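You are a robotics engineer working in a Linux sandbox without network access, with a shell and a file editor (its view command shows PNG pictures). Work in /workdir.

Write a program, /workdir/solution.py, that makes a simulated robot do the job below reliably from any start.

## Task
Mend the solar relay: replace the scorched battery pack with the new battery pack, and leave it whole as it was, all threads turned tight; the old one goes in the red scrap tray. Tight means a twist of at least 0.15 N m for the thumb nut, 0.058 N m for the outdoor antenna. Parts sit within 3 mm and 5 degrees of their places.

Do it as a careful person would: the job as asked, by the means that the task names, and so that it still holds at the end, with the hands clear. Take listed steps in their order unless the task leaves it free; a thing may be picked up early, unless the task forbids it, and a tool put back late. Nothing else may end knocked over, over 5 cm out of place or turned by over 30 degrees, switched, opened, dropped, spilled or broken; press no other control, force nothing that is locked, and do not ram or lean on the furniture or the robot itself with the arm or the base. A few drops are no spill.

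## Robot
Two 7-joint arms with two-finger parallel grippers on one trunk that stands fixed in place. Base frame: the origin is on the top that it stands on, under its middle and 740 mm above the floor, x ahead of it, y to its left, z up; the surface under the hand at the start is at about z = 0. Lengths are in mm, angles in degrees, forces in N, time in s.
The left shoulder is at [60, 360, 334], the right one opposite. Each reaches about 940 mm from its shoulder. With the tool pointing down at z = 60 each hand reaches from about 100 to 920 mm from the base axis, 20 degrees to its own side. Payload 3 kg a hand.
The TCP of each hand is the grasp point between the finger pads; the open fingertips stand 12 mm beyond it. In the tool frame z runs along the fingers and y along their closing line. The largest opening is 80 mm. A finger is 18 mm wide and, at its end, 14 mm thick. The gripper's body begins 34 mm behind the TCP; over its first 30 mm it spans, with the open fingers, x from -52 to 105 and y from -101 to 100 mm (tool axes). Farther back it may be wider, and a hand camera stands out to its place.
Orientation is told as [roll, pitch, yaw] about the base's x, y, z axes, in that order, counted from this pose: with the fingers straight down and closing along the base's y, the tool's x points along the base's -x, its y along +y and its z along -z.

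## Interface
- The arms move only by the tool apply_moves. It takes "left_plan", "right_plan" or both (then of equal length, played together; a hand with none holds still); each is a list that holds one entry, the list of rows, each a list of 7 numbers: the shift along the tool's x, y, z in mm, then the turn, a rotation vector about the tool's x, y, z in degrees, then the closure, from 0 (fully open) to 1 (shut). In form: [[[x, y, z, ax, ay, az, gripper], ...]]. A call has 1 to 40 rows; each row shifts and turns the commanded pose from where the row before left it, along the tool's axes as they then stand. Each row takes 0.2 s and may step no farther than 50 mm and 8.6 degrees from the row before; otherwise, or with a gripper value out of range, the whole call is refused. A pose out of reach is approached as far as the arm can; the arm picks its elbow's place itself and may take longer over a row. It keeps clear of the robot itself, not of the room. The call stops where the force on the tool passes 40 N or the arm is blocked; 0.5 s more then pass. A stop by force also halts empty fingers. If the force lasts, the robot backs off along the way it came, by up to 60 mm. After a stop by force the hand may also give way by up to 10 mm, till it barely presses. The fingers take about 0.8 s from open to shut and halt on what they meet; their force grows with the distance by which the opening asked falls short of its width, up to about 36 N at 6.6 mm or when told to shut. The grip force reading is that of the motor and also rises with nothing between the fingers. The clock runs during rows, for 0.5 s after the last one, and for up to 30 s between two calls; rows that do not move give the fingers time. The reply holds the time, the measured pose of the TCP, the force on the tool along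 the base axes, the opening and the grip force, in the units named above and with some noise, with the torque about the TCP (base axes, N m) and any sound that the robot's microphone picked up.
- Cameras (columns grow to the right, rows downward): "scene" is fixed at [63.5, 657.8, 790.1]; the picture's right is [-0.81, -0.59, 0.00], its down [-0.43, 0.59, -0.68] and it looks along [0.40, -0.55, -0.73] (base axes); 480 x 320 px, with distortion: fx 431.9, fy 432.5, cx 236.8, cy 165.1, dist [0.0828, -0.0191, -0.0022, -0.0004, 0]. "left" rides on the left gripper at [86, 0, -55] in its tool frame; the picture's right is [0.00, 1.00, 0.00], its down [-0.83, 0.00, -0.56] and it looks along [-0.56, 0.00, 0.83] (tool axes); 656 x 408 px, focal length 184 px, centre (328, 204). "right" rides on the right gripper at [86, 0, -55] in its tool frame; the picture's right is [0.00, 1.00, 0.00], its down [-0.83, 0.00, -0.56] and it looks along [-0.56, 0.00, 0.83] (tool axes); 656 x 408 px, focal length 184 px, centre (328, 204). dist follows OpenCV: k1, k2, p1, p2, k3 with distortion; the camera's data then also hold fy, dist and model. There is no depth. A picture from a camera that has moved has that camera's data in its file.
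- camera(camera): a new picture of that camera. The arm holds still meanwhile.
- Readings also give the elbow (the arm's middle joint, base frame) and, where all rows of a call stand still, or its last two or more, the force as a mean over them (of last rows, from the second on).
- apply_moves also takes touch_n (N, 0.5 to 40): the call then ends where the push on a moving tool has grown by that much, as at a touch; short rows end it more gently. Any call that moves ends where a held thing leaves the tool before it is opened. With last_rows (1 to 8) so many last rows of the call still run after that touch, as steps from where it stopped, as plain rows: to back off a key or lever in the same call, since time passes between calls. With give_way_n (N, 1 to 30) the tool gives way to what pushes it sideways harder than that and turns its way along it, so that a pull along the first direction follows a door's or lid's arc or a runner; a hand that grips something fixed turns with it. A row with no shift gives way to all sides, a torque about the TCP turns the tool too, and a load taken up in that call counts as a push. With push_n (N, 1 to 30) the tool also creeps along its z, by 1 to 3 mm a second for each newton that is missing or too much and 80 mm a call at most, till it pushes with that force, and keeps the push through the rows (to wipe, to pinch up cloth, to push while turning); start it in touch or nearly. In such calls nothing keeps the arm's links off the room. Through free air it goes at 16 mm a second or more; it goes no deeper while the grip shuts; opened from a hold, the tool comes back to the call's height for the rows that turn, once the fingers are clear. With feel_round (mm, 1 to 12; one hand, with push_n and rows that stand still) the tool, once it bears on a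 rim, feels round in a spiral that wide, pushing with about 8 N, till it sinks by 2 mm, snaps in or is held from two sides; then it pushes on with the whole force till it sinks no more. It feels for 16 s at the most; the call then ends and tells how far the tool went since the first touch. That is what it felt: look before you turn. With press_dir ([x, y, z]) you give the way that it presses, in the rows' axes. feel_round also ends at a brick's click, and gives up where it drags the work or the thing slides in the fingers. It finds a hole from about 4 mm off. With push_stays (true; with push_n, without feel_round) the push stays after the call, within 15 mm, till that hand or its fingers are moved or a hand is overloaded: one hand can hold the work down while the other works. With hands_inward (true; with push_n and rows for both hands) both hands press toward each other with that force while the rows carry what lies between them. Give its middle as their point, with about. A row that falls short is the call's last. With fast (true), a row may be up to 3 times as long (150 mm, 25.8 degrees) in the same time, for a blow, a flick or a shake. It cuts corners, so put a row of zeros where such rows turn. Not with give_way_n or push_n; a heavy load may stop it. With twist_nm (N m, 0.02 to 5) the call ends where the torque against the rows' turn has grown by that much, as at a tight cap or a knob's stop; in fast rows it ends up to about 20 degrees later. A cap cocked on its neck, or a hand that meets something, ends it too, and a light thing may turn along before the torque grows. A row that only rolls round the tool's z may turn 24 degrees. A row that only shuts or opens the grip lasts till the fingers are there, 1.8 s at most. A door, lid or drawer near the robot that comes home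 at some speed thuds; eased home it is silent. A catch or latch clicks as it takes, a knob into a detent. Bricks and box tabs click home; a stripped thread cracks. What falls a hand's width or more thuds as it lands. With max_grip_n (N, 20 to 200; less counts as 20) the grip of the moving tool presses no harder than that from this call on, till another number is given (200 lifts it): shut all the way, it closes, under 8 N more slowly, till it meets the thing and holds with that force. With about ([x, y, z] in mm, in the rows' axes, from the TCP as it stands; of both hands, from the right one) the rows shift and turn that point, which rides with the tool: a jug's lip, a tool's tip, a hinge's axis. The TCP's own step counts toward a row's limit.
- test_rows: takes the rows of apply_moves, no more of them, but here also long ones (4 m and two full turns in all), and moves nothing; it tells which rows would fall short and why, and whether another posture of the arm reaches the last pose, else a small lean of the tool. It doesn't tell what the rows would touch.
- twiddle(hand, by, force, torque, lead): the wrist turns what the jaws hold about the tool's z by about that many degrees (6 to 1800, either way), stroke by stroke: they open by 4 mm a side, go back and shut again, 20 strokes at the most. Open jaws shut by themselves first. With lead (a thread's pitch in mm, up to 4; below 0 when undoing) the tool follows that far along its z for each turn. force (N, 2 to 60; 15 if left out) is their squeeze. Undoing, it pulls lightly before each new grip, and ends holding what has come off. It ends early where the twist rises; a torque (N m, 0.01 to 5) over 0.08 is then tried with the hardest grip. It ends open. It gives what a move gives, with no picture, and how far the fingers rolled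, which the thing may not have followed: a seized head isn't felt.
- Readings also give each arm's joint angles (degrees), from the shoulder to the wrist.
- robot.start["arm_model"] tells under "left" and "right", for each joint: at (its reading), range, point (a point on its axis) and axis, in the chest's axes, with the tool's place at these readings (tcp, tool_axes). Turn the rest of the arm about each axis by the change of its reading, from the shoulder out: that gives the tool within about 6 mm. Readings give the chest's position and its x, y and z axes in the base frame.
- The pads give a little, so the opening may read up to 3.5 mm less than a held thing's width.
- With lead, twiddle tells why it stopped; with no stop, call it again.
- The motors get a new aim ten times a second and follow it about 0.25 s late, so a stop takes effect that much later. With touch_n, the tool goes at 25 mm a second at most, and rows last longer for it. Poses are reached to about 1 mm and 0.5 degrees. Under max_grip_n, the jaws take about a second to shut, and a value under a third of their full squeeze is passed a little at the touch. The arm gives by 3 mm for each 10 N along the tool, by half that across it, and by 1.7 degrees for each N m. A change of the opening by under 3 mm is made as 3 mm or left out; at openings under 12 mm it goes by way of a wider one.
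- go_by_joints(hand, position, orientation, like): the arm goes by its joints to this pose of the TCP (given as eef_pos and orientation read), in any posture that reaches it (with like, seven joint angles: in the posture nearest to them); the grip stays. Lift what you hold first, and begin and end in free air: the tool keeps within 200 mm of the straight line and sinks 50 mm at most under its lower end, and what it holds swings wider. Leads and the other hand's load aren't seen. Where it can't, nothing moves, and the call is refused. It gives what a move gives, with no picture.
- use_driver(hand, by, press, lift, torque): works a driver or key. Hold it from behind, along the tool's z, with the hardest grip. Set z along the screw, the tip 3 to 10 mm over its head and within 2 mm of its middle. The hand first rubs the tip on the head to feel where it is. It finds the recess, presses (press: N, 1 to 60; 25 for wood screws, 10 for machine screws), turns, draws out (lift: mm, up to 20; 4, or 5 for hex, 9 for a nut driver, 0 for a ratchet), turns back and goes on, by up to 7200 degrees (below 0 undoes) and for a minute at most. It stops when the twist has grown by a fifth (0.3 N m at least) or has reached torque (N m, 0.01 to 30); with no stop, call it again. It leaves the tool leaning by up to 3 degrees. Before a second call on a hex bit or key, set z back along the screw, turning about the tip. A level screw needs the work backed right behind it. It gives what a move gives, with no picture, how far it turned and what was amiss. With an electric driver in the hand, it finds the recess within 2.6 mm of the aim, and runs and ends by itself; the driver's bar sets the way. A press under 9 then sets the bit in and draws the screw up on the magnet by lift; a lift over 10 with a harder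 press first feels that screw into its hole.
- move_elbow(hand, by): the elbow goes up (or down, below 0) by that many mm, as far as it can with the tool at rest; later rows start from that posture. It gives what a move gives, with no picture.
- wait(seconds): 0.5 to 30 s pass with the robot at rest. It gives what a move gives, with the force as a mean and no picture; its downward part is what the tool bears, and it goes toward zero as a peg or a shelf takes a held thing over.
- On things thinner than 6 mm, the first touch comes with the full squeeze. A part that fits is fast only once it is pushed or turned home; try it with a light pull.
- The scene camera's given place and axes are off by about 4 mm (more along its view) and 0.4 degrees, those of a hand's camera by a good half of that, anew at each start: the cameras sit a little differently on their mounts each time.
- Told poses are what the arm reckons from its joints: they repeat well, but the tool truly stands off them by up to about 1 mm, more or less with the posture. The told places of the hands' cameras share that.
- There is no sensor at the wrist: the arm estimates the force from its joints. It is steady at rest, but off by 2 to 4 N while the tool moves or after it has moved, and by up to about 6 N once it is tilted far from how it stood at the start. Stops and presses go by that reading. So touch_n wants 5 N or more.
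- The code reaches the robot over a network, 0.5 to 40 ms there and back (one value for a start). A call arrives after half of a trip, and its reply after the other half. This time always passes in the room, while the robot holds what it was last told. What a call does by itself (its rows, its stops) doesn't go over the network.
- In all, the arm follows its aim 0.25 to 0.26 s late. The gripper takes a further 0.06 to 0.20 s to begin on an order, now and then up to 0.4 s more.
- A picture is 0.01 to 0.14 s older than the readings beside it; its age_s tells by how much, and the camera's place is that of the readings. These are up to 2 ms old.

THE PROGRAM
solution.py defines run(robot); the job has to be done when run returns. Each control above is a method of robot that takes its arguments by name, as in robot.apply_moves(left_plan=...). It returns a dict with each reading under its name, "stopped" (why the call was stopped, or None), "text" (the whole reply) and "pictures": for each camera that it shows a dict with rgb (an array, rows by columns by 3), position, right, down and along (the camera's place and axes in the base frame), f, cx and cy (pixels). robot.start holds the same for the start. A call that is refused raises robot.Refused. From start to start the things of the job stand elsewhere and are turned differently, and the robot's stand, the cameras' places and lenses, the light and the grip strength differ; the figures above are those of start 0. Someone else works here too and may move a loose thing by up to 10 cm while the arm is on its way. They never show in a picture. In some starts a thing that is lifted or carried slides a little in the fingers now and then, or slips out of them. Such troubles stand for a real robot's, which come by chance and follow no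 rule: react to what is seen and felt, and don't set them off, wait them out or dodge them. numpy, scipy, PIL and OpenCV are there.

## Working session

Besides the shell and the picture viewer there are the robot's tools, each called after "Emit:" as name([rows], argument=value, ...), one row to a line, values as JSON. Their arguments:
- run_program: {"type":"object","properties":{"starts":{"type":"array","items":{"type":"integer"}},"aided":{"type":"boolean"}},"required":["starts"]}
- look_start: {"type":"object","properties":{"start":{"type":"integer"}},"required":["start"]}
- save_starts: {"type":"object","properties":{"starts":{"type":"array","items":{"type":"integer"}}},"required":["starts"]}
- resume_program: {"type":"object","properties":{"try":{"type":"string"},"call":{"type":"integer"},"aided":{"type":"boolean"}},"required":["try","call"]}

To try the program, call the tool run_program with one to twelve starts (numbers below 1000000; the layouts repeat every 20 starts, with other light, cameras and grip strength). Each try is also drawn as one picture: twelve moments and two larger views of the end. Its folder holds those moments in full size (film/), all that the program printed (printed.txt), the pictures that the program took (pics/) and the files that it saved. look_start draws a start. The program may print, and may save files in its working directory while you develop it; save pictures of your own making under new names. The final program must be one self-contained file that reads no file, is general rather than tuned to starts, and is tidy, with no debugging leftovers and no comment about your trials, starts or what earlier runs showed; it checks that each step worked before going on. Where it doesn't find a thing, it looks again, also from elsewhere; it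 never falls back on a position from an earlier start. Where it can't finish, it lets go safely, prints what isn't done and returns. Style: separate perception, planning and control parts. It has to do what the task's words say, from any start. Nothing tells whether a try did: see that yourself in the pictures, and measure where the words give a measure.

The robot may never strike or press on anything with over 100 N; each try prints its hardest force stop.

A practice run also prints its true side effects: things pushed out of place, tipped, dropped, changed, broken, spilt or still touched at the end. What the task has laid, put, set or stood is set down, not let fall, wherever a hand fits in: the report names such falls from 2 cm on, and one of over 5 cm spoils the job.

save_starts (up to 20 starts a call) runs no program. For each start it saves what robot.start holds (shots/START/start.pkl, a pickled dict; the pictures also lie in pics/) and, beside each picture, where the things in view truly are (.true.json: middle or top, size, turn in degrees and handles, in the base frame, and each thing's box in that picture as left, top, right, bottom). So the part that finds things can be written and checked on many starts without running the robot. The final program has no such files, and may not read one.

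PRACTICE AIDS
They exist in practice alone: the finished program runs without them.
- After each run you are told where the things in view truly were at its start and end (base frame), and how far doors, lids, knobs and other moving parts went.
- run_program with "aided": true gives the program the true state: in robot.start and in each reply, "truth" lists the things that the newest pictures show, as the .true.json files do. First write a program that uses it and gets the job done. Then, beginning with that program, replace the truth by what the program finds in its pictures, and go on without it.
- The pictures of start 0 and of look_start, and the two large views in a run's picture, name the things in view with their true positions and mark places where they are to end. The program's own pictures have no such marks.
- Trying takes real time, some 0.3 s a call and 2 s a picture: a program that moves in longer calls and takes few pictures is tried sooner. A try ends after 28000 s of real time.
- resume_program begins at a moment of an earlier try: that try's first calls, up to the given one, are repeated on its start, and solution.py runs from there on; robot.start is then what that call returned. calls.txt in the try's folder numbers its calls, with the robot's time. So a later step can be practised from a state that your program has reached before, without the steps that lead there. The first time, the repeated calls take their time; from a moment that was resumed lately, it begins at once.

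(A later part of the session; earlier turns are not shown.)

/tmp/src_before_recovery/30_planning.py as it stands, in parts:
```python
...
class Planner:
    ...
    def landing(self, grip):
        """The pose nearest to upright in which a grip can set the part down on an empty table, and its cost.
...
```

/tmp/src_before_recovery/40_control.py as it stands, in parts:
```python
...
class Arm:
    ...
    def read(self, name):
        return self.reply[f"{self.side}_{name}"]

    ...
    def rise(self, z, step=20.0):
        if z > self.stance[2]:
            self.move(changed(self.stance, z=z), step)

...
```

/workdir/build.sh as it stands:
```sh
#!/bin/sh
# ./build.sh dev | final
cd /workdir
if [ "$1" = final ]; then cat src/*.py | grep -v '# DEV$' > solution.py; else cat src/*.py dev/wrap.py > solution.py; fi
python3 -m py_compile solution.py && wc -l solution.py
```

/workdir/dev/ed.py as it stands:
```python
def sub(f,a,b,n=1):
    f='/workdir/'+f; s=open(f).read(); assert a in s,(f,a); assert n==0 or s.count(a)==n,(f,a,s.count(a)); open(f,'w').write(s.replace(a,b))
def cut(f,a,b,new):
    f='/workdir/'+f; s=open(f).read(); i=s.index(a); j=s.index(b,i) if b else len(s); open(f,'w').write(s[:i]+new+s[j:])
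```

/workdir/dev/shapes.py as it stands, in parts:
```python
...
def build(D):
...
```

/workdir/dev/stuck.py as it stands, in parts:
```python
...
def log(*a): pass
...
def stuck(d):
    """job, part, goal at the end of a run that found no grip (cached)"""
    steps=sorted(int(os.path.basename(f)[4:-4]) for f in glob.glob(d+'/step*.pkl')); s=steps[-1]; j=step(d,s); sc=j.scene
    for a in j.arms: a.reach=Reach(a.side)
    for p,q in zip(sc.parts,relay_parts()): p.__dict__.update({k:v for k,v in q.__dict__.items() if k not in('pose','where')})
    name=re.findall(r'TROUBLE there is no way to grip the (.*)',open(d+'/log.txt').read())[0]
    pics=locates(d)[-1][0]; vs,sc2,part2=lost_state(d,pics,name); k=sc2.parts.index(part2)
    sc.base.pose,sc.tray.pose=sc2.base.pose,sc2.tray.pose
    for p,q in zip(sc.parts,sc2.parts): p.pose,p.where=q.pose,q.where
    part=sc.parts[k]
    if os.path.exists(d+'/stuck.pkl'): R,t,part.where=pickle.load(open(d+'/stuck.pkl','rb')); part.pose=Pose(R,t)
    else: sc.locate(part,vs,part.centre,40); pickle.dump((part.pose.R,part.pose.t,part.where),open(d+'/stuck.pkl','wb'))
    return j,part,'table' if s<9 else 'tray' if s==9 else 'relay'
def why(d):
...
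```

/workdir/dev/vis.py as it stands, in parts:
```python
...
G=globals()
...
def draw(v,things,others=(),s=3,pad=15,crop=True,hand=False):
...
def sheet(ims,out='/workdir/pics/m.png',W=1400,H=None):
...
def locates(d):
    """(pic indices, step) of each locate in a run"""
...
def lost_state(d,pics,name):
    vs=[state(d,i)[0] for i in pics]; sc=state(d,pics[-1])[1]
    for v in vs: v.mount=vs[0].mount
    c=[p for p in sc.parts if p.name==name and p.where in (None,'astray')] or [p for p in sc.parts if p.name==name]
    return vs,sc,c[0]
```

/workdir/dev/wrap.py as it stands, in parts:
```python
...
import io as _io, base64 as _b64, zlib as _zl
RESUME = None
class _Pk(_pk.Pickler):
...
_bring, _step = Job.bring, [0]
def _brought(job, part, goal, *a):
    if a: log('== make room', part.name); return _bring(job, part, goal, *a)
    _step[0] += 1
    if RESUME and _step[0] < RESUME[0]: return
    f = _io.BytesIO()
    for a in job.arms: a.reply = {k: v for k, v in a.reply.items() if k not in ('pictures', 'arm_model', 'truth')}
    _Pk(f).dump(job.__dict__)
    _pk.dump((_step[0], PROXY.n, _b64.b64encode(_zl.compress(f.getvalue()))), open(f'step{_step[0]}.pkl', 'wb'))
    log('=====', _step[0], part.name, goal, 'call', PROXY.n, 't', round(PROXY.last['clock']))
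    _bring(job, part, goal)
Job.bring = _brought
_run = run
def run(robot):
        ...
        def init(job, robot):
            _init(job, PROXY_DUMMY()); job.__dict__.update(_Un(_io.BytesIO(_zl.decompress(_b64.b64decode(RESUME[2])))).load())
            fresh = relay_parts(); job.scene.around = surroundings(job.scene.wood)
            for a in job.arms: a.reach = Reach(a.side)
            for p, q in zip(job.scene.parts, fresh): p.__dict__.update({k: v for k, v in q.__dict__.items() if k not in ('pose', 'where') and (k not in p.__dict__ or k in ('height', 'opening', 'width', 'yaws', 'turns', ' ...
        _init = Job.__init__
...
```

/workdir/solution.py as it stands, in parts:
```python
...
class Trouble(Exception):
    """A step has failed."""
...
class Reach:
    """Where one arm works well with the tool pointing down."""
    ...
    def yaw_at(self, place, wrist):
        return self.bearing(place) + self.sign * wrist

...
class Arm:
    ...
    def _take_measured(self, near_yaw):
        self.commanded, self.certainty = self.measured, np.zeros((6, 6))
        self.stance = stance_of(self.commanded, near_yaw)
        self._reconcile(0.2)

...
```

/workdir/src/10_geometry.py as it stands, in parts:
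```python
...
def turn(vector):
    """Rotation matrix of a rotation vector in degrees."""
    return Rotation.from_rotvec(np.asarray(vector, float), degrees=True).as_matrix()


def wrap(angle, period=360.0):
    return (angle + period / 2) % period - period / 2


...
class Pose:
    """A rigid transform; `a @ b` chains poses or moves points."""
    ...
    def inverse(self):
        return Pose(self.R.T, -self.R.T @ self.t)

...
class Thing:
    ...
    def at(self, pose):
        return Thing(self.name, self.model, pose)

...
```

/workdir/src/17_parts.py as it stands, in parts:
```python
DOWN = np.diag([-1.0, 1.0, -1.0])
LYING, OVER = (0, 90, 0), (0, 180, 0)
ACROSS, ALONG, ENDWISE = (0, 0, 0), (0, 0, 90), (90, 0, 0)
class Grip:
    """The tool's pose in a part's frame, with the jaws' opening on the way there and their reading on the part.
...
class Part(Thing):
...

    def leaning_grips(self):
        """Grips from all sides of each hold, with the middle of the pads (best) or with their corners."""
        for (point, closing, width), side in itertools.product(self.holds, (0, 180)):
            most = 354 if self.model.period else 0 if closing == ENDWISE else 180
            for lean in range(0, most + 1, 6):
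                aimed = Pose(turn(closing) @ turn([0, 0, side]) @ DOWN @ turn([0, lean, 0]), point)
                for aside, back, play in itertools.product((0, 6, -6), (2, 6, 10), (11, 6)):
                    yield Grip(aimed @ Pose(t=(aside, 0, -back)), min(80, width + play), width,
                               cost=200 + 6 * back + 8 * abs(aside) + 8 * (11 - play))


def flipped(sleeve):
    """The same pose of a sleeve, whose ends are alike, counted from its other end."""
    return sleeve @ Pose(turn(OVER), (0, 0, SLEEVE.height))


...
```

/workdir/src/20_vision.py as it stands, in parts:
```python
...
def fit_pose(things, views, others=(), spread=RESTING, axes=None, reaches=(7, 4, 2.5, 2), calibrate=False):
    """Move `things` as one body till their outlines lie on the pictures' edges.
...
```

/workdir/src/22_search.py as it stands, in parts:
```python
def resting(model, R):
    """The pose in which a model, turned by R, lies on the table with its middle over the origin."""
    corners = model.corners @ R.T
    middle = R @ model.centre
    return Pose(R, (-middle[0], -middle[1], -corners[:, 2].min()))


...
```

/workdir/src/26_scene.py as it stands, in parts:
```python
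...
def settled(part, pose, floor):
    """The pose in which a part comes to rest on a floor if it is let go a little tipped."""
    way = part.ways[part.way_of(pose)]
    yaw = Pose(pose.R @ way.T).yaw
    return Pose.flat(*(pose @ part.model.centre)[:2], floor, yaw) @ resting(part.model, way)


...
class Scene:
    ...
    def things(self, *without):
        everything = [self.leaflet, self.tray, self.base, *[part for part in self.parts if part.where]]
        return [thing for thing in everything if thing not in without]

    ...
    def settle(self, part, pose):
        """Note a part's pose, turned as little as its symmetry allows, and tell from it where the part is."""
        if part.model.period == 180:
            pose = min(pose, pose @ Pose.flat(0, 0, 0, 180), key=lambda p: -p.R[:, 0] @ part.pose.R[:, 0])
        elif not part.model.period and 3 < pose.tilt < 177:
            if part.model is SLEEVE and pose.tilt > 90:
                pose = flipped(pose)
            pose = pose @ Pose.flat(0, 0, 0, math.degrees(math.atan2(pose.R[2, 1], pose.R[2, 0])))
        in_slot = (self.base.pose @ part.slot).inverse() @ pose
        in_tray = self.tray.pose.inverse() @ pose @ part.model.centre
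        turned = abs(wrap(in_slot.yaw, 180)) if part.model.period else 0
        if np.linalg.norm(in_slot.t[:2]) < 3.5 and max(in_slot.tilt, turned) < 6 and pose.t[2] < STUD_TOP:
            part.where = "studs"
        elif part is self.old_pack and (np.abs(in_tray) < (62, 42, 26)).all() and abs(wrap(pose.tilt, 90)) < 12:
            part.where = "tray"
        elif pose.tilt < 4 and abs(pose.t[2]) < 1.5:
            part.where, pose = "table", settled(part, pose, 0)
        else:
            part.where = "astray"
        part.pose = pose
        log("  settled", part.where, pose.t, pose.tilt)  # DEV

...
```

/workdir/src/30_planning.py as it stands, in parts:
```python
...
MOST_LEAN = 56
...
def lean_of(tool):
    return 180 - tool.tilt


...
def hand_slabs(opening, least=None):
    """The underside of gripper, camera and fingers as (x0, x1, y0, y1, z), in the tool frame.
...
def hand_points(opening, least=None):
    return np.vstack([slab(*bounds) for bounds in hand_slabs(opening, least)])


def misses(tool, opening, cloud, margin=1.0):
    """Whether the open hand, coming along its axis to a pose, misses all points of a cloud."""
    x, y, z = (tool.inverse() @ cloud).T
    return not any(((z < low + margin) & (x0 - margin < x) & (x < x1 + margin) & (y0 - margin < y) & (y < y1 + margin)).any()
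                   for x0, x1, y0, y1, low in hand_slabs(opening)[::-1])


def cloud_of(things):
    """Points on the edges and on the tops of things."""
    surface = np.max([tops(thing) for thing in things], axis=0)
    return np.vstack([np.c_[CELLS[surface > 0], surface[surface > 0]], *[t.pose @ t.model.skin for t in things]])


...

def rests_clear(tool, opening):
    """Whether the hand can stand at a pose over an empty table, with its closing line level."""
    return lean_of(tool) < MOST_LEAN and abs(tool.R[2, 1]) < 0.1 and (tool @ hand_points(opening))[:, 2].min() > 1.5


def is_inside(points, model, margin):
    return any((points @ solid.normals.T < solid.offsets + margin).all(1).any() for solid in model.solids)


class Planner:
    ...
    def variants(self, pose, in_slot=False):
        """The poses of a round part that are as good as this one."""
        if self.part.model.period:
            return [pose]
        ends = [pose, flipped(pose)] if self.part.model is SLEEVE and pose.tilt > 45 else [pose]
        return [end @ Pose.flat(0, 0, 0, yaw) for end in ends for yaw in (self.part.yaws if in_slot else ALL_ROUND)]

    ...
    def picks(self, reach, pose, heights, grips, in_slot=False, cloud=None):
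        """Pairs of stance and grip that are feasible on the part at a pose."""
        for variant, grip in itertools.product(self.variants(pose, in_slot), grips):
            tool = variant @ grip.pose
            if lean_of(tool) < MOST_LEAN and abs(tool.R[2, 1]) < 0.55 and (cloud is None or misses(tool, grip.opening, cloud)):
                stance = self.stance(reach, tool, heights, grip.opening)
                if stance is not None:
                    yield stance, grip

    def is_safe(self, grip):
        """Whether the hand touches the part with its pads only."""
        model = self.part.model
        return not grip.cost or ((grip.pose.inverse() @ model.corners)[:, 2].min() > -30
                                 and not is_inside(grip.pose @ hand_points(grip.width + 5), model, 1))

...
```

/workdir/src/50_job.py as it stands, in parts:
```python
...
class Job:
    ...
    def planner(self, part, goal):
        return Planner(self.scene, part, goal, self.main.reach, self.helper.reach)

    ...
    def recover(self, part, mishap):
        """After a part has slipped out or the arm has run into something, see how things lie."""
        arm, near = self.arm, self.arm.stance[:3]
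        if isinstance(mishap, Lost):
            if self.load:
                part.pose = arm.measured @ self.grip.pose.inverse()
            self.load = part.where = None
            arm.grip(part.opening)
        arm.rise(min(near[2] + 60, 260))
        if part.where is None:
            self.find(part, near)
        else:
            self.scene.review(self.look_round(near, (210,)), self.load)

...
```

```bash
cd /workdir && python3 - <<'E'
exec(open('dev/ed.py').read())
sub('src/26_scene.py','''        elif pose.tilt < 4 and abs(pose.t[2]) < 1.5:
            part.where, pose = "table", settled(part, pose, 0)
        else:
''','''        elif abs(level.tilt - pose.tilt) < 4 and abs((level.t - pose.t)[2]) < 2.2:
            part.where, pose = "table" if level.tilt < 1 else "astray", level
        else:
''')
sub('src/26_scene.py','''        turned = abs(wrap(in_slot.yaw, 180)) if part.model.period else 0
''','''        turned = abs(wrap(in_slot.yaw, 180)) if part.model.period else 0
        level = settled(part, pose, 0)
''')
sub('src/50_job.py','''        arm.rise(min(near[2] + 60, 260))
''','''        with contextlib.suppress(Blocked):
            arm.rise(min(near[2] + 60, 260))
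''')
E
rm runs/039_*/stuck.pkl; OMP_NUM_THREADS=1 python3 dev/stuck.py runs/039_start40{0,1,2,4,7}; grep -n -A8 "^def resting" src/*.py
```

```text
runs/039_start400 antenna astray c [268. 178.   6.] inbase [  77. -119.    6.] flat 288 free 140 reach 164 safe 164 [(502, False), (502, False), (None, False)] t 6 12 near thumb nut20,board132,sleeve91
runs/039_start401 antenna astray c [346. 198.   6.] inbase [-108.  106.    6.] flat 296 free 12 reach 12 safe 12 [(514, False), (514, False), (None, False)] t 8 25 near 
runs/039_start402 thumb nut table c [398. 182.   8.] inbase [-173.    7.    8.] flat 3888 free 1398 reach 2246 safe 2246 [(0, True), (0, True), (54, True)] t 9 0 near new pack125
runs/039_start404 thumb nut astray c [343.  -2.   8.] inbase [-23. 179.   8.] flat 960 free 276 reach 532 safe 532 [(1500, False), (1500, False), (1524, False)] t 7 36 near tray193,antenna72,new pack174
runs/039_start407 antenna astray c [ 384. -183.    6.] inbase [ -0. 130.   6.] flat 304 free 100 reach 0 safe 0 [] t 10 0 near 
src/22_search.py:1:def resting(model, R):
src/22_search.py-2-    """The pose in which a model, turned by R, lies on the table with its middle over the origin."""
src/22_search.py-3-    corners = model.corners @ R.T
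src/22_search.py-4-    middle = R @ model.centre
src/22_search.py-5-    return Pose(R, (-middle[0], -middle[1], -corners[:, 2].min()))
src/22_search.py-6-
src/22_search.py-7-
src/22_search.py-8-def probes(things):
src/22_search.py-9-    """Sample points for a quick test of a pose: places, normals, colour classes and weights.
```

```bash
cd /workdir && cat > /tmp/v.py <<'E'
exec(open('/workdir/dev/stuck.py').read().split("if __name__")[0])
j,part,goal=stuck('runs/039_start401'); pl=j.planner(part,goal); print(part.pose.tilt,part.pose.t)
pose=resting(part.model,part.ways[1])
for g in part.leaning_grips():
    t=pose@g.pose
    if g.opening>g.width+10 and lean_of(t)<60 and (t@hand_points(g.opening))[:,2].min()>0 and lean_of(t)>28:
        up=g.pose; print(g.pose.t, round(lean_of(t)), round(lean_of(up)), t.R[2,0]>0, (t@hand_points(g.opening))[:,2].min().round(1),(up@hand_points(g.opening))[:,2].min().round(1), round(pl.landing(g)[1],0), pl.is_safe(g))
E
python3 /tmp/v.py | head -50; cat src/20_vision.py
```

```text
92.27675205858792 [314.8 235.1   8.2]
[-11.6   0.   77. ] 34 126 True 2.1 8.2 534.0 False
[-11.4   0.   75.8] 40 132 True 2.0 6.9 540.0 False
[-11.2   0.   74.6] 46 138 True 1.9 6.4 546.0 False
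[-10.7   0.   73.4] 52 144 True 1.7 6.7 552.0 False
[-11.6   0.   54. ] 34 126 True 2.9 -14.8 534.0 True
[-11.4   0.   52.8] 40 132 True 2.8 -16.1 540.0 False
[-11.2   0.   51.6] 46 138 True 2.7 -16.6 546.0 False
[-10.7   0.   50.4] 52 144 True 2.5 -16.3 552.0 False
[-8.1  0.   6.1] 34 126 True 1.1 -62.6 inf True
[-8.4  0.  13.3] 34 126 True 1.1 -55.4 inf True
[-11.6   0.   11. ] 34 126 True 4.4 -57.8 534.0 True
[-7.4  0.   5.3] 40 132 True 0.4 -63.5 inf True
[-8.5  0.  12.4] 40 132 True 1.2 -56.4 inf True
[-11.4   0.    9.8] 40 132 True 4.3 -59.1 540.0 True
[-8.5  0.  11.6] 46 138 True 1.4 -56.6 inf True
[-11.2   0.    8.6] 46 138 True 4.2 -59.6 546.0 True
[-8.4  0.  10.7] 52 144 True 1.5 -56.1 inf True
[-10.7   0.    7.4] 52 144 True 4.0 -59.3 552.0 True
# =============================================================================
# Perception
# =============================================================================

WOOD_RGB = np.array([0.61, 0.50, 0.35], np.float32)


def band(value, low, high, soft):
    """1 between low and high, fading to 0 over `soft` on either side."""
    return np.clip(np.minimum(value - low, high - value) / soft + 1, 0, 1)


def balance(rgb):
    """Remove colour cast and exposure, with the table's wood as the reference."""
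    image = rgb.astype(np.float32) / 255
    hue, sat, val = cv2.split(cv2.cvtColor(image, cv2.COLOR_RGB2HSV))
    wood = (hue > 24) & (hue < 48) & (sat > 0.33) & (sat < 0.68) & (val > 0.25)
    if wood.mean() < 0.02:
        return image
    return image * (WOOD_RGB / np.median(image[wood], axis=0))


def classify(image):
    """How well each pixel fits each colour class, from 0 to 1."""
    hue, sat, val = cv2.split(cv2.cvtColor(image, cv2.COLOR_RGB2HSV))
    warm = wrap(hue)
    chroma = sat * val
    fit = np.zeros((HAND + 1, *hue.shape), np.float32)
    fit[WOOD] = band(warm, 29, 42, 5) * band(sat, 0.33, 0.55, 0.1) * band(val, 0.33, 9, 0.12)
    fit[GREY] = fit[WHITE] = band(sat, -1, 0.17, 0.12) * band(val, 0.3, 9, 0.12)
    fit[DARK] = band(val, -1, 0.22, 0.12) * band(chroma, -1, 0.06, 0.05)
    shade = val / cv2.dilate(val, np.ones((9, 9))).clip(0.1)
    fit[HOLE] = np.maximum(band(val, -1, 0.22, 0.1), band(shade, -1, 0.5, 0.2))
    fit[BLUE] = band(hue, 210, 235, 12) * band(sat, 0.5, 9, 0.2) * band(chroma, 0.11, 9, 0.06)
    fit[NAVY] = band(hue, 205, 260, 25) * band(chroma, 0.05, 0.22, 0.04) * band(val, -1, 0.45, 0.15)
    fit[RED] = band(warm, -15, 6, 7) * band(sat, 0.42, 9, 0.17)
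    fit[ORANGE] = band(warm, 14, 25, 5) * band(sat, 0.62, 9, 0.1)
    fit[BROWN] = band(warm, 14, 32, 5) * band(chroma, 0.04, 0.16, 0.04) * band(val, -1, 0.5, 0.1)
    fit[SOOT] = band(chroma, -1, 0.05, 0.04) * band(val, -1, 0.5, 0.1)
    fit[YELLOW] = band(warm, 36, 55, 8) * band(sat, 0.5, 9, 0.25)
    return fit


class View:
    """One picture of a hand camera, with the hand that blocks part of it."""

    def __init__(self, picture, mount, tcp, opening):
        self.image = balance(picture["rgb"])
        self.fit = classify(self.image)
        axes = Rotation.from_matrix(np.column_stack([picture["right"], picture["down"], picture["along"]]))
        self.hand = Thing("hand", hand_model(opening), Pose(axes.as_matrix() @ CAMERA_IN_TOOL.R.T, tcp))
        self.told = self.hand.pose @ CAMERA_IN_TOOL
        self.focal = picture["f"]
        self.middle = np.array([picture["cx"], picture["cy"]]) - 0.5
        self.size = np.array(self.image.shape[1::-1])
        self.mount = mount

    @property
    def camera(self):
        return self.told @ self.mount.error

    def project(self, points):
        local = self.camera.inverse() @ points
        depth = np.maximum(local[..., 2:], 1.0)
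        return local[..., :2] / depth * self.focal + self.middle

    def rays(self, pixels):
        return unit(np.c_[(pixels - self.middle) / self.focal, np.ones(len(pixels))] @ self.camera.R.T)

    def contains(self, pixels, margin=0):
        return ((pixels >= margin) & (pixels <= self.size - 1 - margin)).all(-1)

    def fit_at(self, colours, pixels):
        index = np.clip(np.rint(pixels), 0, self.size - 1).astype(int)
        return self.fit[colours, index[..., 1], index[..., 0]]

    def cast(self, pixels, things):
        """What should show at these pixels: distance, colour class and index of the thing."""
        origin, rays = self.camera.t, self.rays(pixels)
        distance, colour, owner = np.full(len(rays), np.inf), np.full(len(rays), WOOD), np.full(len(rays), -1)
        for index, thing in enumerate([*things, self.hand]):
            start, local = thing.pose.inverse() @ origin, rays @ thing.pose.R
            for solid in thing.model.solids:
                to_centre = solid.centre - start
                near = np.flatnonzero(to_centre @ to_centre - (local @ to_centre) ** 2 < solid.radius ** 2)
                if not len(near):
                    continue
                reach, face = solid.hit(start, local[near])
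                first = reach < distance[near]
                seen = near[first]
                distance[seen], owner[seen] = reach[first], index
                colour[seen] = solid.colour_at(start + local[seen] * reach[first, None], face[first] == 1)
        return distance, colour, owner


class Mount:
    """How a camera truly sits, relative to the place that is told for it."""

    def __init__(self):
        self.error, self.known = Pose(), False

    def vector(self):
        return np.r_[self.error.t, Rotation.from_matrix(self.error.R).as_rotvec(degrees=True)]


def outline(view, things, others):
    """Points where `things` should show a change of colour, with their direction in the picture."""
    parts = []
    for thing in things:
        model = thing.model
        towards = thing.pose.inverse() @ view.camera.t - model.points
        rim = (towards * model.left).sum(1) * (towards * model.right).sum(1) < 0
        parts.append(np.c_[thing.pose @ model.points[rim], model.tangents[rim] @ thing.pose.R.T])
    points, tangents = np.hsplit(np.vstack(parts), 2)
    pixels = view.project(points)
    along = unit(view.project(points + 0.1 * tangents) - pixels)
    normals = np.c_[along[:, 1], -along[:, 0]]
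    keep = view.contains(pixels, 4)
    points, pixels, normals = points[keep], pixels[keep], normals[keep]
    sides = np.vstack([pixels - 0.6 * normals, pixels + 0.6 * normals])
    distance, colour, _ = [a.reshape(2, -1) for a in view.cast(sides, [*things, *others])]
    own = np.linalg.norm(points - view.camera.t, axis=1)
    keep = (distance.min(0) > own * 0.975 - 1) & (colour[0] != colour[1]) & (colour.max(0) != HAND)
    return points[keep], pixels[keep], normals[keep], colour[:, keep]


def trace(view, pixels, normals, colours, reach):
    """Find each expected change of colour along its normal: offset in pixels and confidence."""
    steps = np.arange(-reach - 2.5, reach + 2.75, 0.5)
    line = (pixels[:, None] + steps[:, None] * normals[:, None]).astype(np.float32)
    aside = 0.8 * np.c_[-normals[:, 1], normals[:, 0]].astype(np.float32)[:, None]
    profile = sum(cv2.remap(view.image, line + k * aside, None, cv2.INTER_LINEAR, borderMode=cv2.BORDER_REPLICATE)
                  for k in (-1, 0, 1)) / 3
    change = profile[:, 6:-4] - profile[:, 4:-6]
    grey = change.mean(2, keepdims=True)
    strength = np.sqrt((grey ** 2).sum(2) + 3 * ((change - grey) ** 2).sum(2))
    lead = view.fit_at(colours[0][:, None], line) - view.fit_at(colours[1][:, None], line)
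    right_way = np.clip(lead[:, 2:-8] - lead[:, 8:-2], 0, 1)
    for alike in ((BROWN, WOOD), (WHITE, GREY)):
        right_way[np.isin(colours, alike).all(0)] = 1
    offsets = steps[5:-5]
    peak = np.zeros(strength.shape, bool)
    peak[:, 1:-1] = (strength[:, 1:-1] >= strength[:, :-2]) & (strength[:, 1:-1] > strength[:, 2:])
    merit = peak * right_way * np.minimum(strength / 0.08, 1) * strength ** 0.25
    best = np.clip((merit * np.exp(-0.5 * (offsets / reach) ** 2)).argmax(1), 1, len(offsets) - 2)
    row = np.arange(len(best))
    before, here, after = (strength[row, best + k] for k in (-1, 0, 1))
    shift = np.clip(0.5 * (before - after) / np.minimum(before - 2 * here + after, -1e-6), -0.5, 0.5)
    confidence = (peak * right_way * np.minimum(strength / 0.08, 1))[row, best]
    return offsets[best] + 0.5 * shift, confidence


def sensitivity(view, points, normals, pivot):
    """Pixels along the normals per mm and degree of the thing (base axes) and of the mount."""
    camera = view.camera
    local = camera.inverse() @ points
    slope = np.c_[normals, -(normals * local[:, :2]).sum(1) / local[:, 2]] * (view.focal / local[:, 2:])
    world = slope @ camera.R.T
    return np.c_[world, np.radians(np.cross(points - pivot, world)), -slope, -np.radians(np.cross(local, slope))]


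class Fit:
    """The outcome of fitting: the move that lays the things on the pictures, and how well.

    edges, area: the shares of the outline and of the colours that match. evidence: below 1 if little is in view.
    """

    def __init__(self, things, move, edges, area, evidence):
        self.move, self.edges, self.area = move, edges, area
        self.count = round(100 * evidence)  # DEV
        self.things = [thing.at(move @ thing.pose) for thing in things]
        self.pose = self.things[0].pose
        self.quality = edges * area * min(1.0, evidence)


RESTING = (30, 30, 0.02, 0.02, 0.02, 30)
SEATED = (1.5, 1.5, 1, 1.5, 1.5, 5)
LOOSE = (30, 30, 3, 2, 2, 30)
FREE = (30, 30, 10, 8, 8, 30)
IN_HAND = (4, 0.6, 4, 1, 4, 1.5)
ROUND_IN_HAND = (0.25, 0.25, 3, 0.2, 0.3, 0.02)
MOUNT_SPREAD = np.array([2.5, 2.5, 3.5, 0.2, 0.2, 0.2])


def fit_pose(things, views, others=(), spread=RESTING, axes=None, reaches=(7, 4, 2.5, 2), calibrate=False):
    """Move `things` as one body till their outlines lie on the pictures' edges.

    spread: how far the body may be from its pose along and about `axes` (base axes if None).
    calibrate: fit the camera's mount too, which takes views from several sides.
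    """
    axes = np.eye(3) if axes is None else axes
    frame = np.kron(np.eye(2), axes)
    firm = np.r_[1 / np.square(spread), 1 / MOUNT_SPREAD ** 2 if calibrate else np.full(6, 1e12)]
    pivot, state, move = things[0].centre, np.zeros(12), Pose()
    mount = views[0].mount
    if calibrate:
        state[6:] = mount.vector()
    edges = evidence = 0
    for reach in reaches:
        rows, offsets, trust = [], [], []
        for view in views:
            points, pixels, normals, colours = outline(view, [t.at(move @ t.pose) for t in things], others)
            if len(points):
                offset, confidence = trace(view, pixels, normals, colours, reach)
                rows.append(sensitivity(view, points, normals, move @ pivot))
                offsets.append(offset)
                trust.append(confidence)
        if not rows:
            return Fit(things, move, 0, 0, 0)
        evidence = sum(min(1, len(offset) / 12) for offset in offsets) / min(2, len(views))
        rows, offsets, trust = np.vstack(rows), np.concatenate(offsets), np.concatenate(trust)
        rows[:, :6] = rows[:, :6] @ frame
        noise = 0.3 * math.sqrt(max(1.0, len(offsets) / (30 * len(views))))
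        step = np.zeros(12)
        for scale in np.geomspace(reach, max(0.5, reach / 5), 6):
            weight = trust / (1 + ((offsets - rows @ step) / scale) ** 2) ** 2 / noise ** 2
            step = np.linalg.solve(rows.T * weight @ rows + np.diag(firm), rows.T @ (weight * offsets) - firm * state)
        state += step
        R = turn(axes @ state[3:6])
        move = Pose(R, pivot + axes @ state[:3] - R @ pivot)
        if calibrate:
            mount.error = Pose(turn(state[9:]), state[6:9])
        edges = np.mean((np.abs(offsets - rows @ step) < 0.9) & (trust > 0.25))
    return Fit(things, move, edges, agreement([t.at(move @ t.pose) for t in things], views, others), evidence)


def fit_mount(things, views, others):
    return fit_pose(things, views, others, reaches=(9, 7, 5, 4, 3, 2, 2), calibrate=True)


def agreement(things, views, others=()):
    """How well the pictures show the colours that `things` should have, from 0 to 1."""
    total, count = np.zeros(HAND + 1), np.zeros(HAND + 1)
    corners = np.vstack([t.pose @ t.model.corners for t in things])
    for view in views:
        frame = np.clip(view.project(corners), 0, view.size - 1)
        low, high = frame.min(0), frame.max(0)
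        step = max(1.0, math.sqrt(np.prod(high - low) / 2500))
        pixels = np.mgrid[low[0]:high[0]:step, low[1]:high[1]:step].reshape(2, -1).T
        _, colour, owner = view.cast(pixels, [*things, *others])
        mine = (owner >= 0) & (owner < len(things)) & (colour < ANY)
        np.add.at(total, colour[mine], view.fit_at(colour[mine], pixels[mine]))
        np.add.at(count, colour[mine], 1)
    weight = np.sqrt(count)
    return float((total / np.maximum(count, 1)) @ weight / weight.sum()) if count.any() else 0.0


CAMERA_IN_TOOL = Pose(turn([0, -34.23, 0]) @ turn([0, 0, 90]), (85.7, 0, -54.2))


def hand_model(opening):
    """What the gripper hides from its own camera, a little oversize, in the tool frame."""
    solids = [box(HAND, 58, 220, -90, -32, traced=False)]
    for side in (1, -1):
        def cut(z, inner, outer):
            return rect(21, outer - inner, z, 0, side * (opening / 2 + (inner + outer) / 2))
        solids += [Solid(HAND, cut(-10, -1.5, 20), cut(13.5, -1.5, 16), traced=False),
                   Solid(HAND, cut(-26, 14, 38), cut(-8, 2, 20), traced=False),
                   Solid(HAND, cut(-36, 8, 42), cut(-22, 8, 36), traced=False)]
    return Model(solids)
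```

```bash
cd /workdir && cat > /tmp/v.py <<'E'
exec(open('/workdir/dev/stuck.py').read().split("if __name__")[0])
ims=[]
for d in ('runs/039_start402','runs/039_start404'):
    pics=locates(d)[-1][0]; vs,sc,part=lost_state(d,pics,'thumb nut')
    p=part.at(settled(part,Pose(turn(OVER),part.centre+(0,0,8)),0)); f=fit_pose([p],vs,sc.things(part)); print(f.quality,f.edges,f.area)
    ims+=[draw(v,f.things,s=7,pad=8) for v in vs]
sheet(ims,H=330)
E
python3 /tmp/v.py
```

```text
0.2525873592678168 0.6444444444444445 0.783891804624259
0.6350695118340384 0.8 0.7938368897925479
```

View /workdir/pics/m.png

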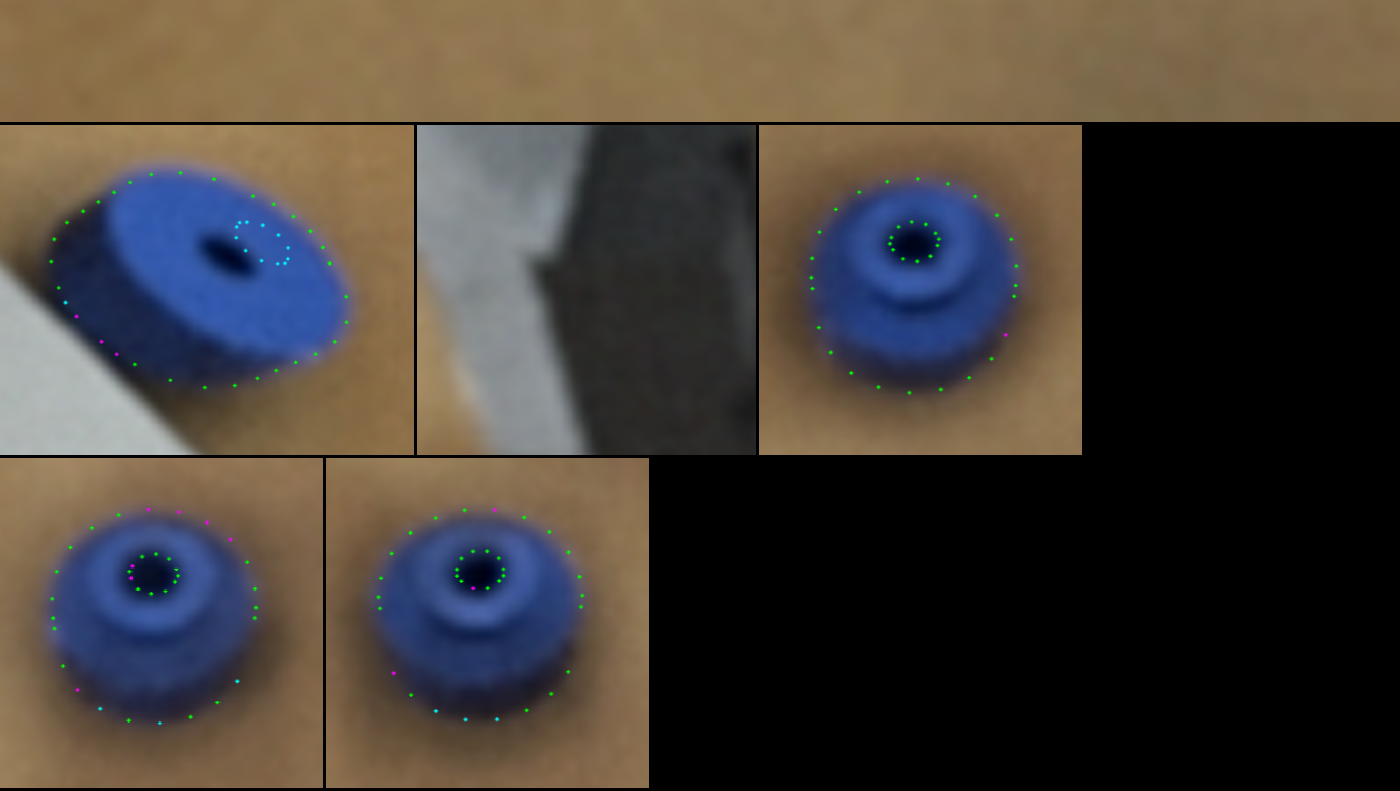

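```bash
cd /workdir && python3 - <<'E'
exec(open('dev/ed.py').read())
cut('src/17_parts.py','    def leaning_grips(self):','def flipped','''    @functools.cached_property
    def leaning_grips(self):
        """Grips from all sides of each hold, with the middle of the pads (best) or with their corners."""
        grips = []
        for point, closing, width in self.holds:
            sides, leans = (0, 180), range(0, 360, 6)
            if not self.model.period:
                sides, leans = (sides, (90, 270)) if closing == ENDWISE else ((0,), leans)
            for side, lean in itertools.product(sides, leans):
                aimed = Pose(turn(closing) @ turn([0, 0, side]) @ DOWN @ turn([0, lean, 0]), point)
                grips += [Grip(aimed @ Pose(t=(aside, 0, -back)), min(80, width + play), width,
                               cost=200 + 6 * back + 8 * abs(aside) + 8 * (11 - play))
                          for aside, back, play in itertools.product((0, 6, -6), (2, 6, 10), (11, 6))]
        return grips


''')
sub('src/30_planning.py','leaning_grips()','leaning_grips',0)
cut('src/30_planning.py','        for variant, grip in itertools.product(self.variants(pose, in_slot), grips):','    def is_safe','''        axes = np.array([grip.pose.R for grip in grips]).reshape(-1, 3, 3)
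        for variant in self.variants(pose, in_slot):
            _, closing, pointing = (variant.R[2] @ axes).T
            for index in np.flatnonzero((-pointing > math.cos(math.radians(MOST_LEAN))) & (np.abs(closing) < 0.55)):
                grip = grips[index]
                tool = variant @ grip.pose
                if is_over_table(tool, grip.opening) and (cloud is None or misses(tool, grip.opening, cloud)):
                    stance = self.stance(reach, tool, heights, grip.opening)
                    if stance is not None:
                        yield stance, grip

''')
cut('src/30_planning.py','def rests_clear','def is_inside','''def is_over_table(tool, opening):
    return (hand_points(opening) @ tool.R[2]).min() + tool.t[2] > 1.5


def rests_clear(tool, opening):
    """Whether the hand can stand at a pose over an empty table, with its closing line level."""
    return lean_of(tool) < MOST_LEAN and abs(tool.R[2, 1]) < 0.1 and is_over_table(tool, opening)


''')
sub('dev/stuck.py','leaning_grips()','leaning_grips'); sub('dev/why.py','leaning_grips()','leaning_grips')
sub('dev/stuck.py',"pics=locates(d)[-1][0]; vs,sc2,part2=lost_state(d,pics,name); k=sc2.parts.index(part2)","pics=locates(d)[-1][0]; vs,sc2,part2=lost_state(d,pics,name); k=[0,1,2,3,4,5,6,7,8,9,7,6,5,4,3,2,1,0][s-1]; k=k if sc2.parts[k].name==name else sc2.parts.index(part2)")
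sub('dev/wrap.py',"    _Pk(f).dump(job.__dict__)","    for p in job.scene.parts: p.__dict__.pop('leaning_grips', None)\n    _Pk(f).dump(job.__dict__)")
E
rm runs/039_*/stuck.pkl; OMP_NUM_THREADS=1 python3 dev/stuck.py runs/039_start40{0,1,2,4,5,6,7}; grep -h cands runs/039_start40[24]/log.txt
```

```text
runs/039_start400 antenna astray c [268. 178.   6.] inbase [  77. -119.    6.] flat 290 free 140 reach 176 safe 160 [(502, True), (502, True), (None, False)] t 1 0 near thumb nut20,board132,sleeve91
runs/039_start401 antenna astray c [346. 198.   6.] inbase [-108.  106.    6.] flat 296 free 26 reach 26 safe 26 [(42, True), (42, True), (None, False)] t 1 0 near 
runs/039_start402 thumb nut astray c [241. 124.   8.] inbase [-26. -72.   8.] flat 1008 free 25 reach 0 safe 0 [] t 1 0 near new pack113
runs/039_start404 thumb nut astray c [343.  -2.   8.] inbase [-23. 179.   8.] flat 1008 free 270 reach 444 safe 444 [(626, True), (626, True), (1536, True)] t 2 1 near tray193,antenna72,new pack174
runs/039_start405 sleeve astray c [364. 175.  18.] inbase [-15.  28.  18.] flat 3192 free 0 reach 0 safe 0 [] t 2 0 near antenna116,thumb nut129,cover244,board177,sleeve123
runs/039_start406 sleeve astray c [376.  78.  18.] inbase [-34.  28.  18.] flat 3030 free 0 reach 0 safe 0 [] t 2 0 near antenna167,thumb nut139,board193,sleeve107
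runs/039_start407 antenna astray c [ 384. -183.    6.] inbase [ -0. 130.   6.] flat 306 free 96 reach 0 safe 0 [] t 1 0 near 
  cands 0.81@[367, 34, 47]t0 0.55@[368, 34, 48]t0 0.13@[364, 75, 6]t92 0.13@[364, 75, 11]t84
  cands 0.81@[368, 34, 47]t0 0.79@[368, 34, 47]t0 0.76@[368, 34, 47]t0 0.73@[368, 34, 48]t0
  cands 0.59@[241, 124, 8]t0 0.59@[241, 124, 8]t180 0.58@[241, 124, 8]t180 0.56@[242, 124, 7]t176
  cands 0.56@[241, 124, 7]t178 0.52@[241, 124, 8]t180 0.32@[241, 124, 4]t12 0.32@[240, 124, 3]t14
  cands 0.78@[264, 58, 47]t1 0.73@[264, 58, 48]t0 0.13@[32, -33, 48]t0 0.12@[13, -3, 8]t86
  cands 0.84@[264, 58, 48]t0 0.84@[264, 58, 48]t0 0.81@[264, 58, 48]t0 0.79@[264, 58, 48]t0
  cands 0.68@[343, -2, 8]t180 0.63@[343, -2, 7]t177 0.56@[342, -2, 8]t0 0.43@[342, -1, 4]t17
  cands 0.63@[343, -2, 7]t179 0.63@[343, -2, 7]t179 0.63@[343, -2, 7]t179 0.63@[343, -2, 7]t179
```

```bash
cd /workdir && cat > /tmp/v.py <<'E'
exec(open('/workdir/dev/stuck.py').read().split("if __name__")[0])
for d in sys.argv[1:]:
  j,part,goal=stuck(d); pl=j.planner(part,goal); sc=j.scene
  near=[t for t in sc.things(part,sc.leaflet) if np.linalg.norm(t.centre-part.centre)<t.model.radius+150]; cloud=cloud_of(near); B=sc.base.pose.inverse(); R=[]
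  for v in pl.variants(part.pose):
    for g in part.leaning_grips:
        t=v@g.pose
        if lean_of(t)<MOST_LEAN and abs(t.R[2,1])<.55 and is_over_table(t,g.opening):
            x,y,z=(t.inverse()@cloud).T
            dep=np.array([np.min([low-z,x-x0,x1-x,y-y0,y1-y],0) for x0,x1,y0,y1,low in hand_slabs(g.opening)]); k=np.unravel_index(dep.argmax(),dep.shape)
            R.append((dep.max().round(1),round(lean_of(t)),(B@t.t).round().tolist(),((B@t).R[:,2]*10).round().tolist(),g.opening,k[0],(B@cloud[k[1]]).round().tolist()))
  print(d)
  for r in sorted(R,key=lambda r:r[0])[:6]: print(*r)
E
python3 /tmp/v.py runs/039_start40[56]
```

```text
runs/039_start405
-0.9 36 [-16.0, 35.0, 26.0] [0.0, -6.0, -8.0] 26.1 7 [-2.0, 35.0, 10.0]
-0.9 36 [-16.0, 35.0, 26.0] [0.0, -6.0, -8.0] 21.1 7 [-2.0, 35.0, 10.0]
0.2 36 [-16.0, 33.0, 26.0] [0.0, -6.0, -8.0] 26.1 4 [-32.0, 19.0, 21.0]
0.2 36 [-16.0, 33.0, 26.0] [0.0, -6.0, -8.0] 21.1 4 [-32.0, 19.0, 21.0]
0.6 16 [-13.0, 30.0, 28.0] [-3.0, -1.0, -10.0] 21.1 7 [7.0, 38.0, 10.0]
0.6 19 [-13.0, 31.0, 27.0] [-2.0, -2.0, -9.0] 21.1 7 [7.0, 32.0, 10.0]
runs/039_start406
0.4 45 [-32.0, 35.0, 25.0] [-1.0, -7.0, -7.0] 19.6 4 [-55.0, 41.0, 13.0]
0.4 30 [-33.0, 33.0, 26.0] [-1.0, -5.0, -9.0] 19.6 7 [-55.0, 41.0, 13.0]
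0.4 30 [-33.0, 33.0, 26.0] [-1.0, -5.0, -9.0] 19.6 4 [-55.0, 41.0, 13.0]
0.4 45 [-32.0, 35.0, 25.0] [-1.0, -7.0, -7.0] 19.6 4 [-55.0, 41.0, 13.0]
0.4 30 [-33.0, 33.0, 26.0] [-1.0, -5.0, -9.0] 19.6 7 [-55.0, 41.0, 13.0]
0.4 30 [-33.0, 33.0, 26.0] [-1.0, -5.0, -9.0] 19.6 4 [-55.0, 41.0, 13.0]
```

```bash
cd /workdir && cat > dev/unstick.py <<'E'
# build solution.py that resumes a run where it found no grip
exec(open('/workdir/dev/stuck.py').read().split("if __name__")[0])
import subprocess
d=sys.argv[1]; j,part,goal=stuck(d); s=max(int(os.path.basename(f)[4:-4]) for f in glob.glob(d+'/step*.pkl'))
L=open(d+'/log.txt').read().split('TROUBLE')[0]; call=int(re.findall(r'^#(\d+) ',L,re.M)[-1]); side=re.findall(r'^#\d+ ap (.) ',L,re.M)[-1]
j.arm=[a for a in j.arms if a.side[0]==side][0]
class P(pickle.Pickler):
    def persistent_id(s,o):
        if isinstance(o,Model): return next((k for k,v in G.items() if v is o),None)
        if isinstance(o,type) and G.get(o.__name__) is o: return o.__name__
for p in j.scene.parts: p.__dict__.pop('leaning_grips',None)
f=io.BytesIO(); P(f).dump(j.__dict__); r=(s,call,base64.b64encode(zlib.compress(f.getvalue())),True)
subprocess.run(['./build.sh','dev']); t=open('solution.py').read().replace('RESUME = None',f'RESUME = {r!r}; LAST = {s+int(sys.argv[2]) if len(sys.argv)>2 else s}'); open('solution.py','w').write(t); print('call',call)
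E
python3 - <<'E'
exec(open('/workdir/dev/ed.py').read())
sub('dev/wrap.py',"RESUME = None","LAST = 99\nRESUME = None")
sub('dev/wrap.py',"    if RESUME and _step[0] < RESUME[0]: return\n","    if RESUME and _step[0] < RESUME[0]: return\n    if _step[0] > LAST: raise Trouble('enough')\n")
sub('dev/wrap.py',"            for a in job.arms: a.reach = Reach(a.side)\n","""            for a in job.arms:
                a.reach = Reach(a.side); a.robot = PROXY
                if len(RESUME) > 3:
                    a.reply = PROXY.r.apply_moves(**{a.side + '_plan': [[[0] * 6 + [0.6]]]}); a.opening = a.width
                    a._take_measured(a.reach.yaw_at(a.read('eef_pos'), a.read('joint angles')[6]))
""")
sub('dev/wrap.py',"(k not in p.__dict__ or k in ('height', 'opening', 'width', 'yaws', 'turns', 'torque', 'ways', 'holds'))","True")
E
python3 dev/unstick.py runs/039_start401
```

```text
2184 solution.py
call 698
```

Emit:
resume_program(try="039_start401", call=698, aided=true)

```text
start 401: the program ran to its end; ended at 1256 s after 108 calls; force stops 0; side effects: none; picture: runs/040_start401/film.png
truly, at the start (base frame, mm): relay base middle [227.0, 111.0, 38.0], turned -117.0 degrees; solar cover middle [227.0, 111.0, 47.0], turned -117.0 degrees; new battery pack middle [385.0, 22.0, 10.0], turned -90.0 degrees; thumb nut middle [247.0, 150.0, 75.0], turned -117.0 degrees; thumb nut middle [207.0, 71.0, 75.0], turned -117.0 degrees; outdoor antenna middle [282.0, 161.0, 115.0], turned -117.0 degrees; red scrap tray top [351.0, -181.0, 4.0], turned -125.0 degrees; red scrap tray middle [351.0, -181.0, 12.0], turned -125.0 degrees; leaflet middle [623.0, 146.0, 133.0], turned -81.0 degrees
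truly, at the end (base frame, mm): relay base middle [220.0, 116.0, 38.0], turned -102.0 degrees; solar cover middle [219.0, 116.0, 47.0], turned -102.0 degrees; thumb nut middle [229.0, 158.0, 75.0], turned 11.0 degrees; thumb nut middle [210.0, 73.0, 75.0], turned -65.0 degrees; outdoor antenna middle [260.0, 178.0, 115.0], turned 52.0 degrees; scorched battery pack middle [352.0, -181.0, 14.0], turned -125.0 degrees; red scrap tray top [351.0, -181.0, 4.0], turned -125.0 degrees; brown postal box lid flap middle [303.0, -870.0, 2.0], turned to 0.0 degrees (shut 90.0, open 0.0)
truly, parts that move: brown postal box lid flap turns from 90 (shut) to 0 (open) degrees: 0 at the start, 0 to 0 on the way, 0 at the end
The relay is mended.
```

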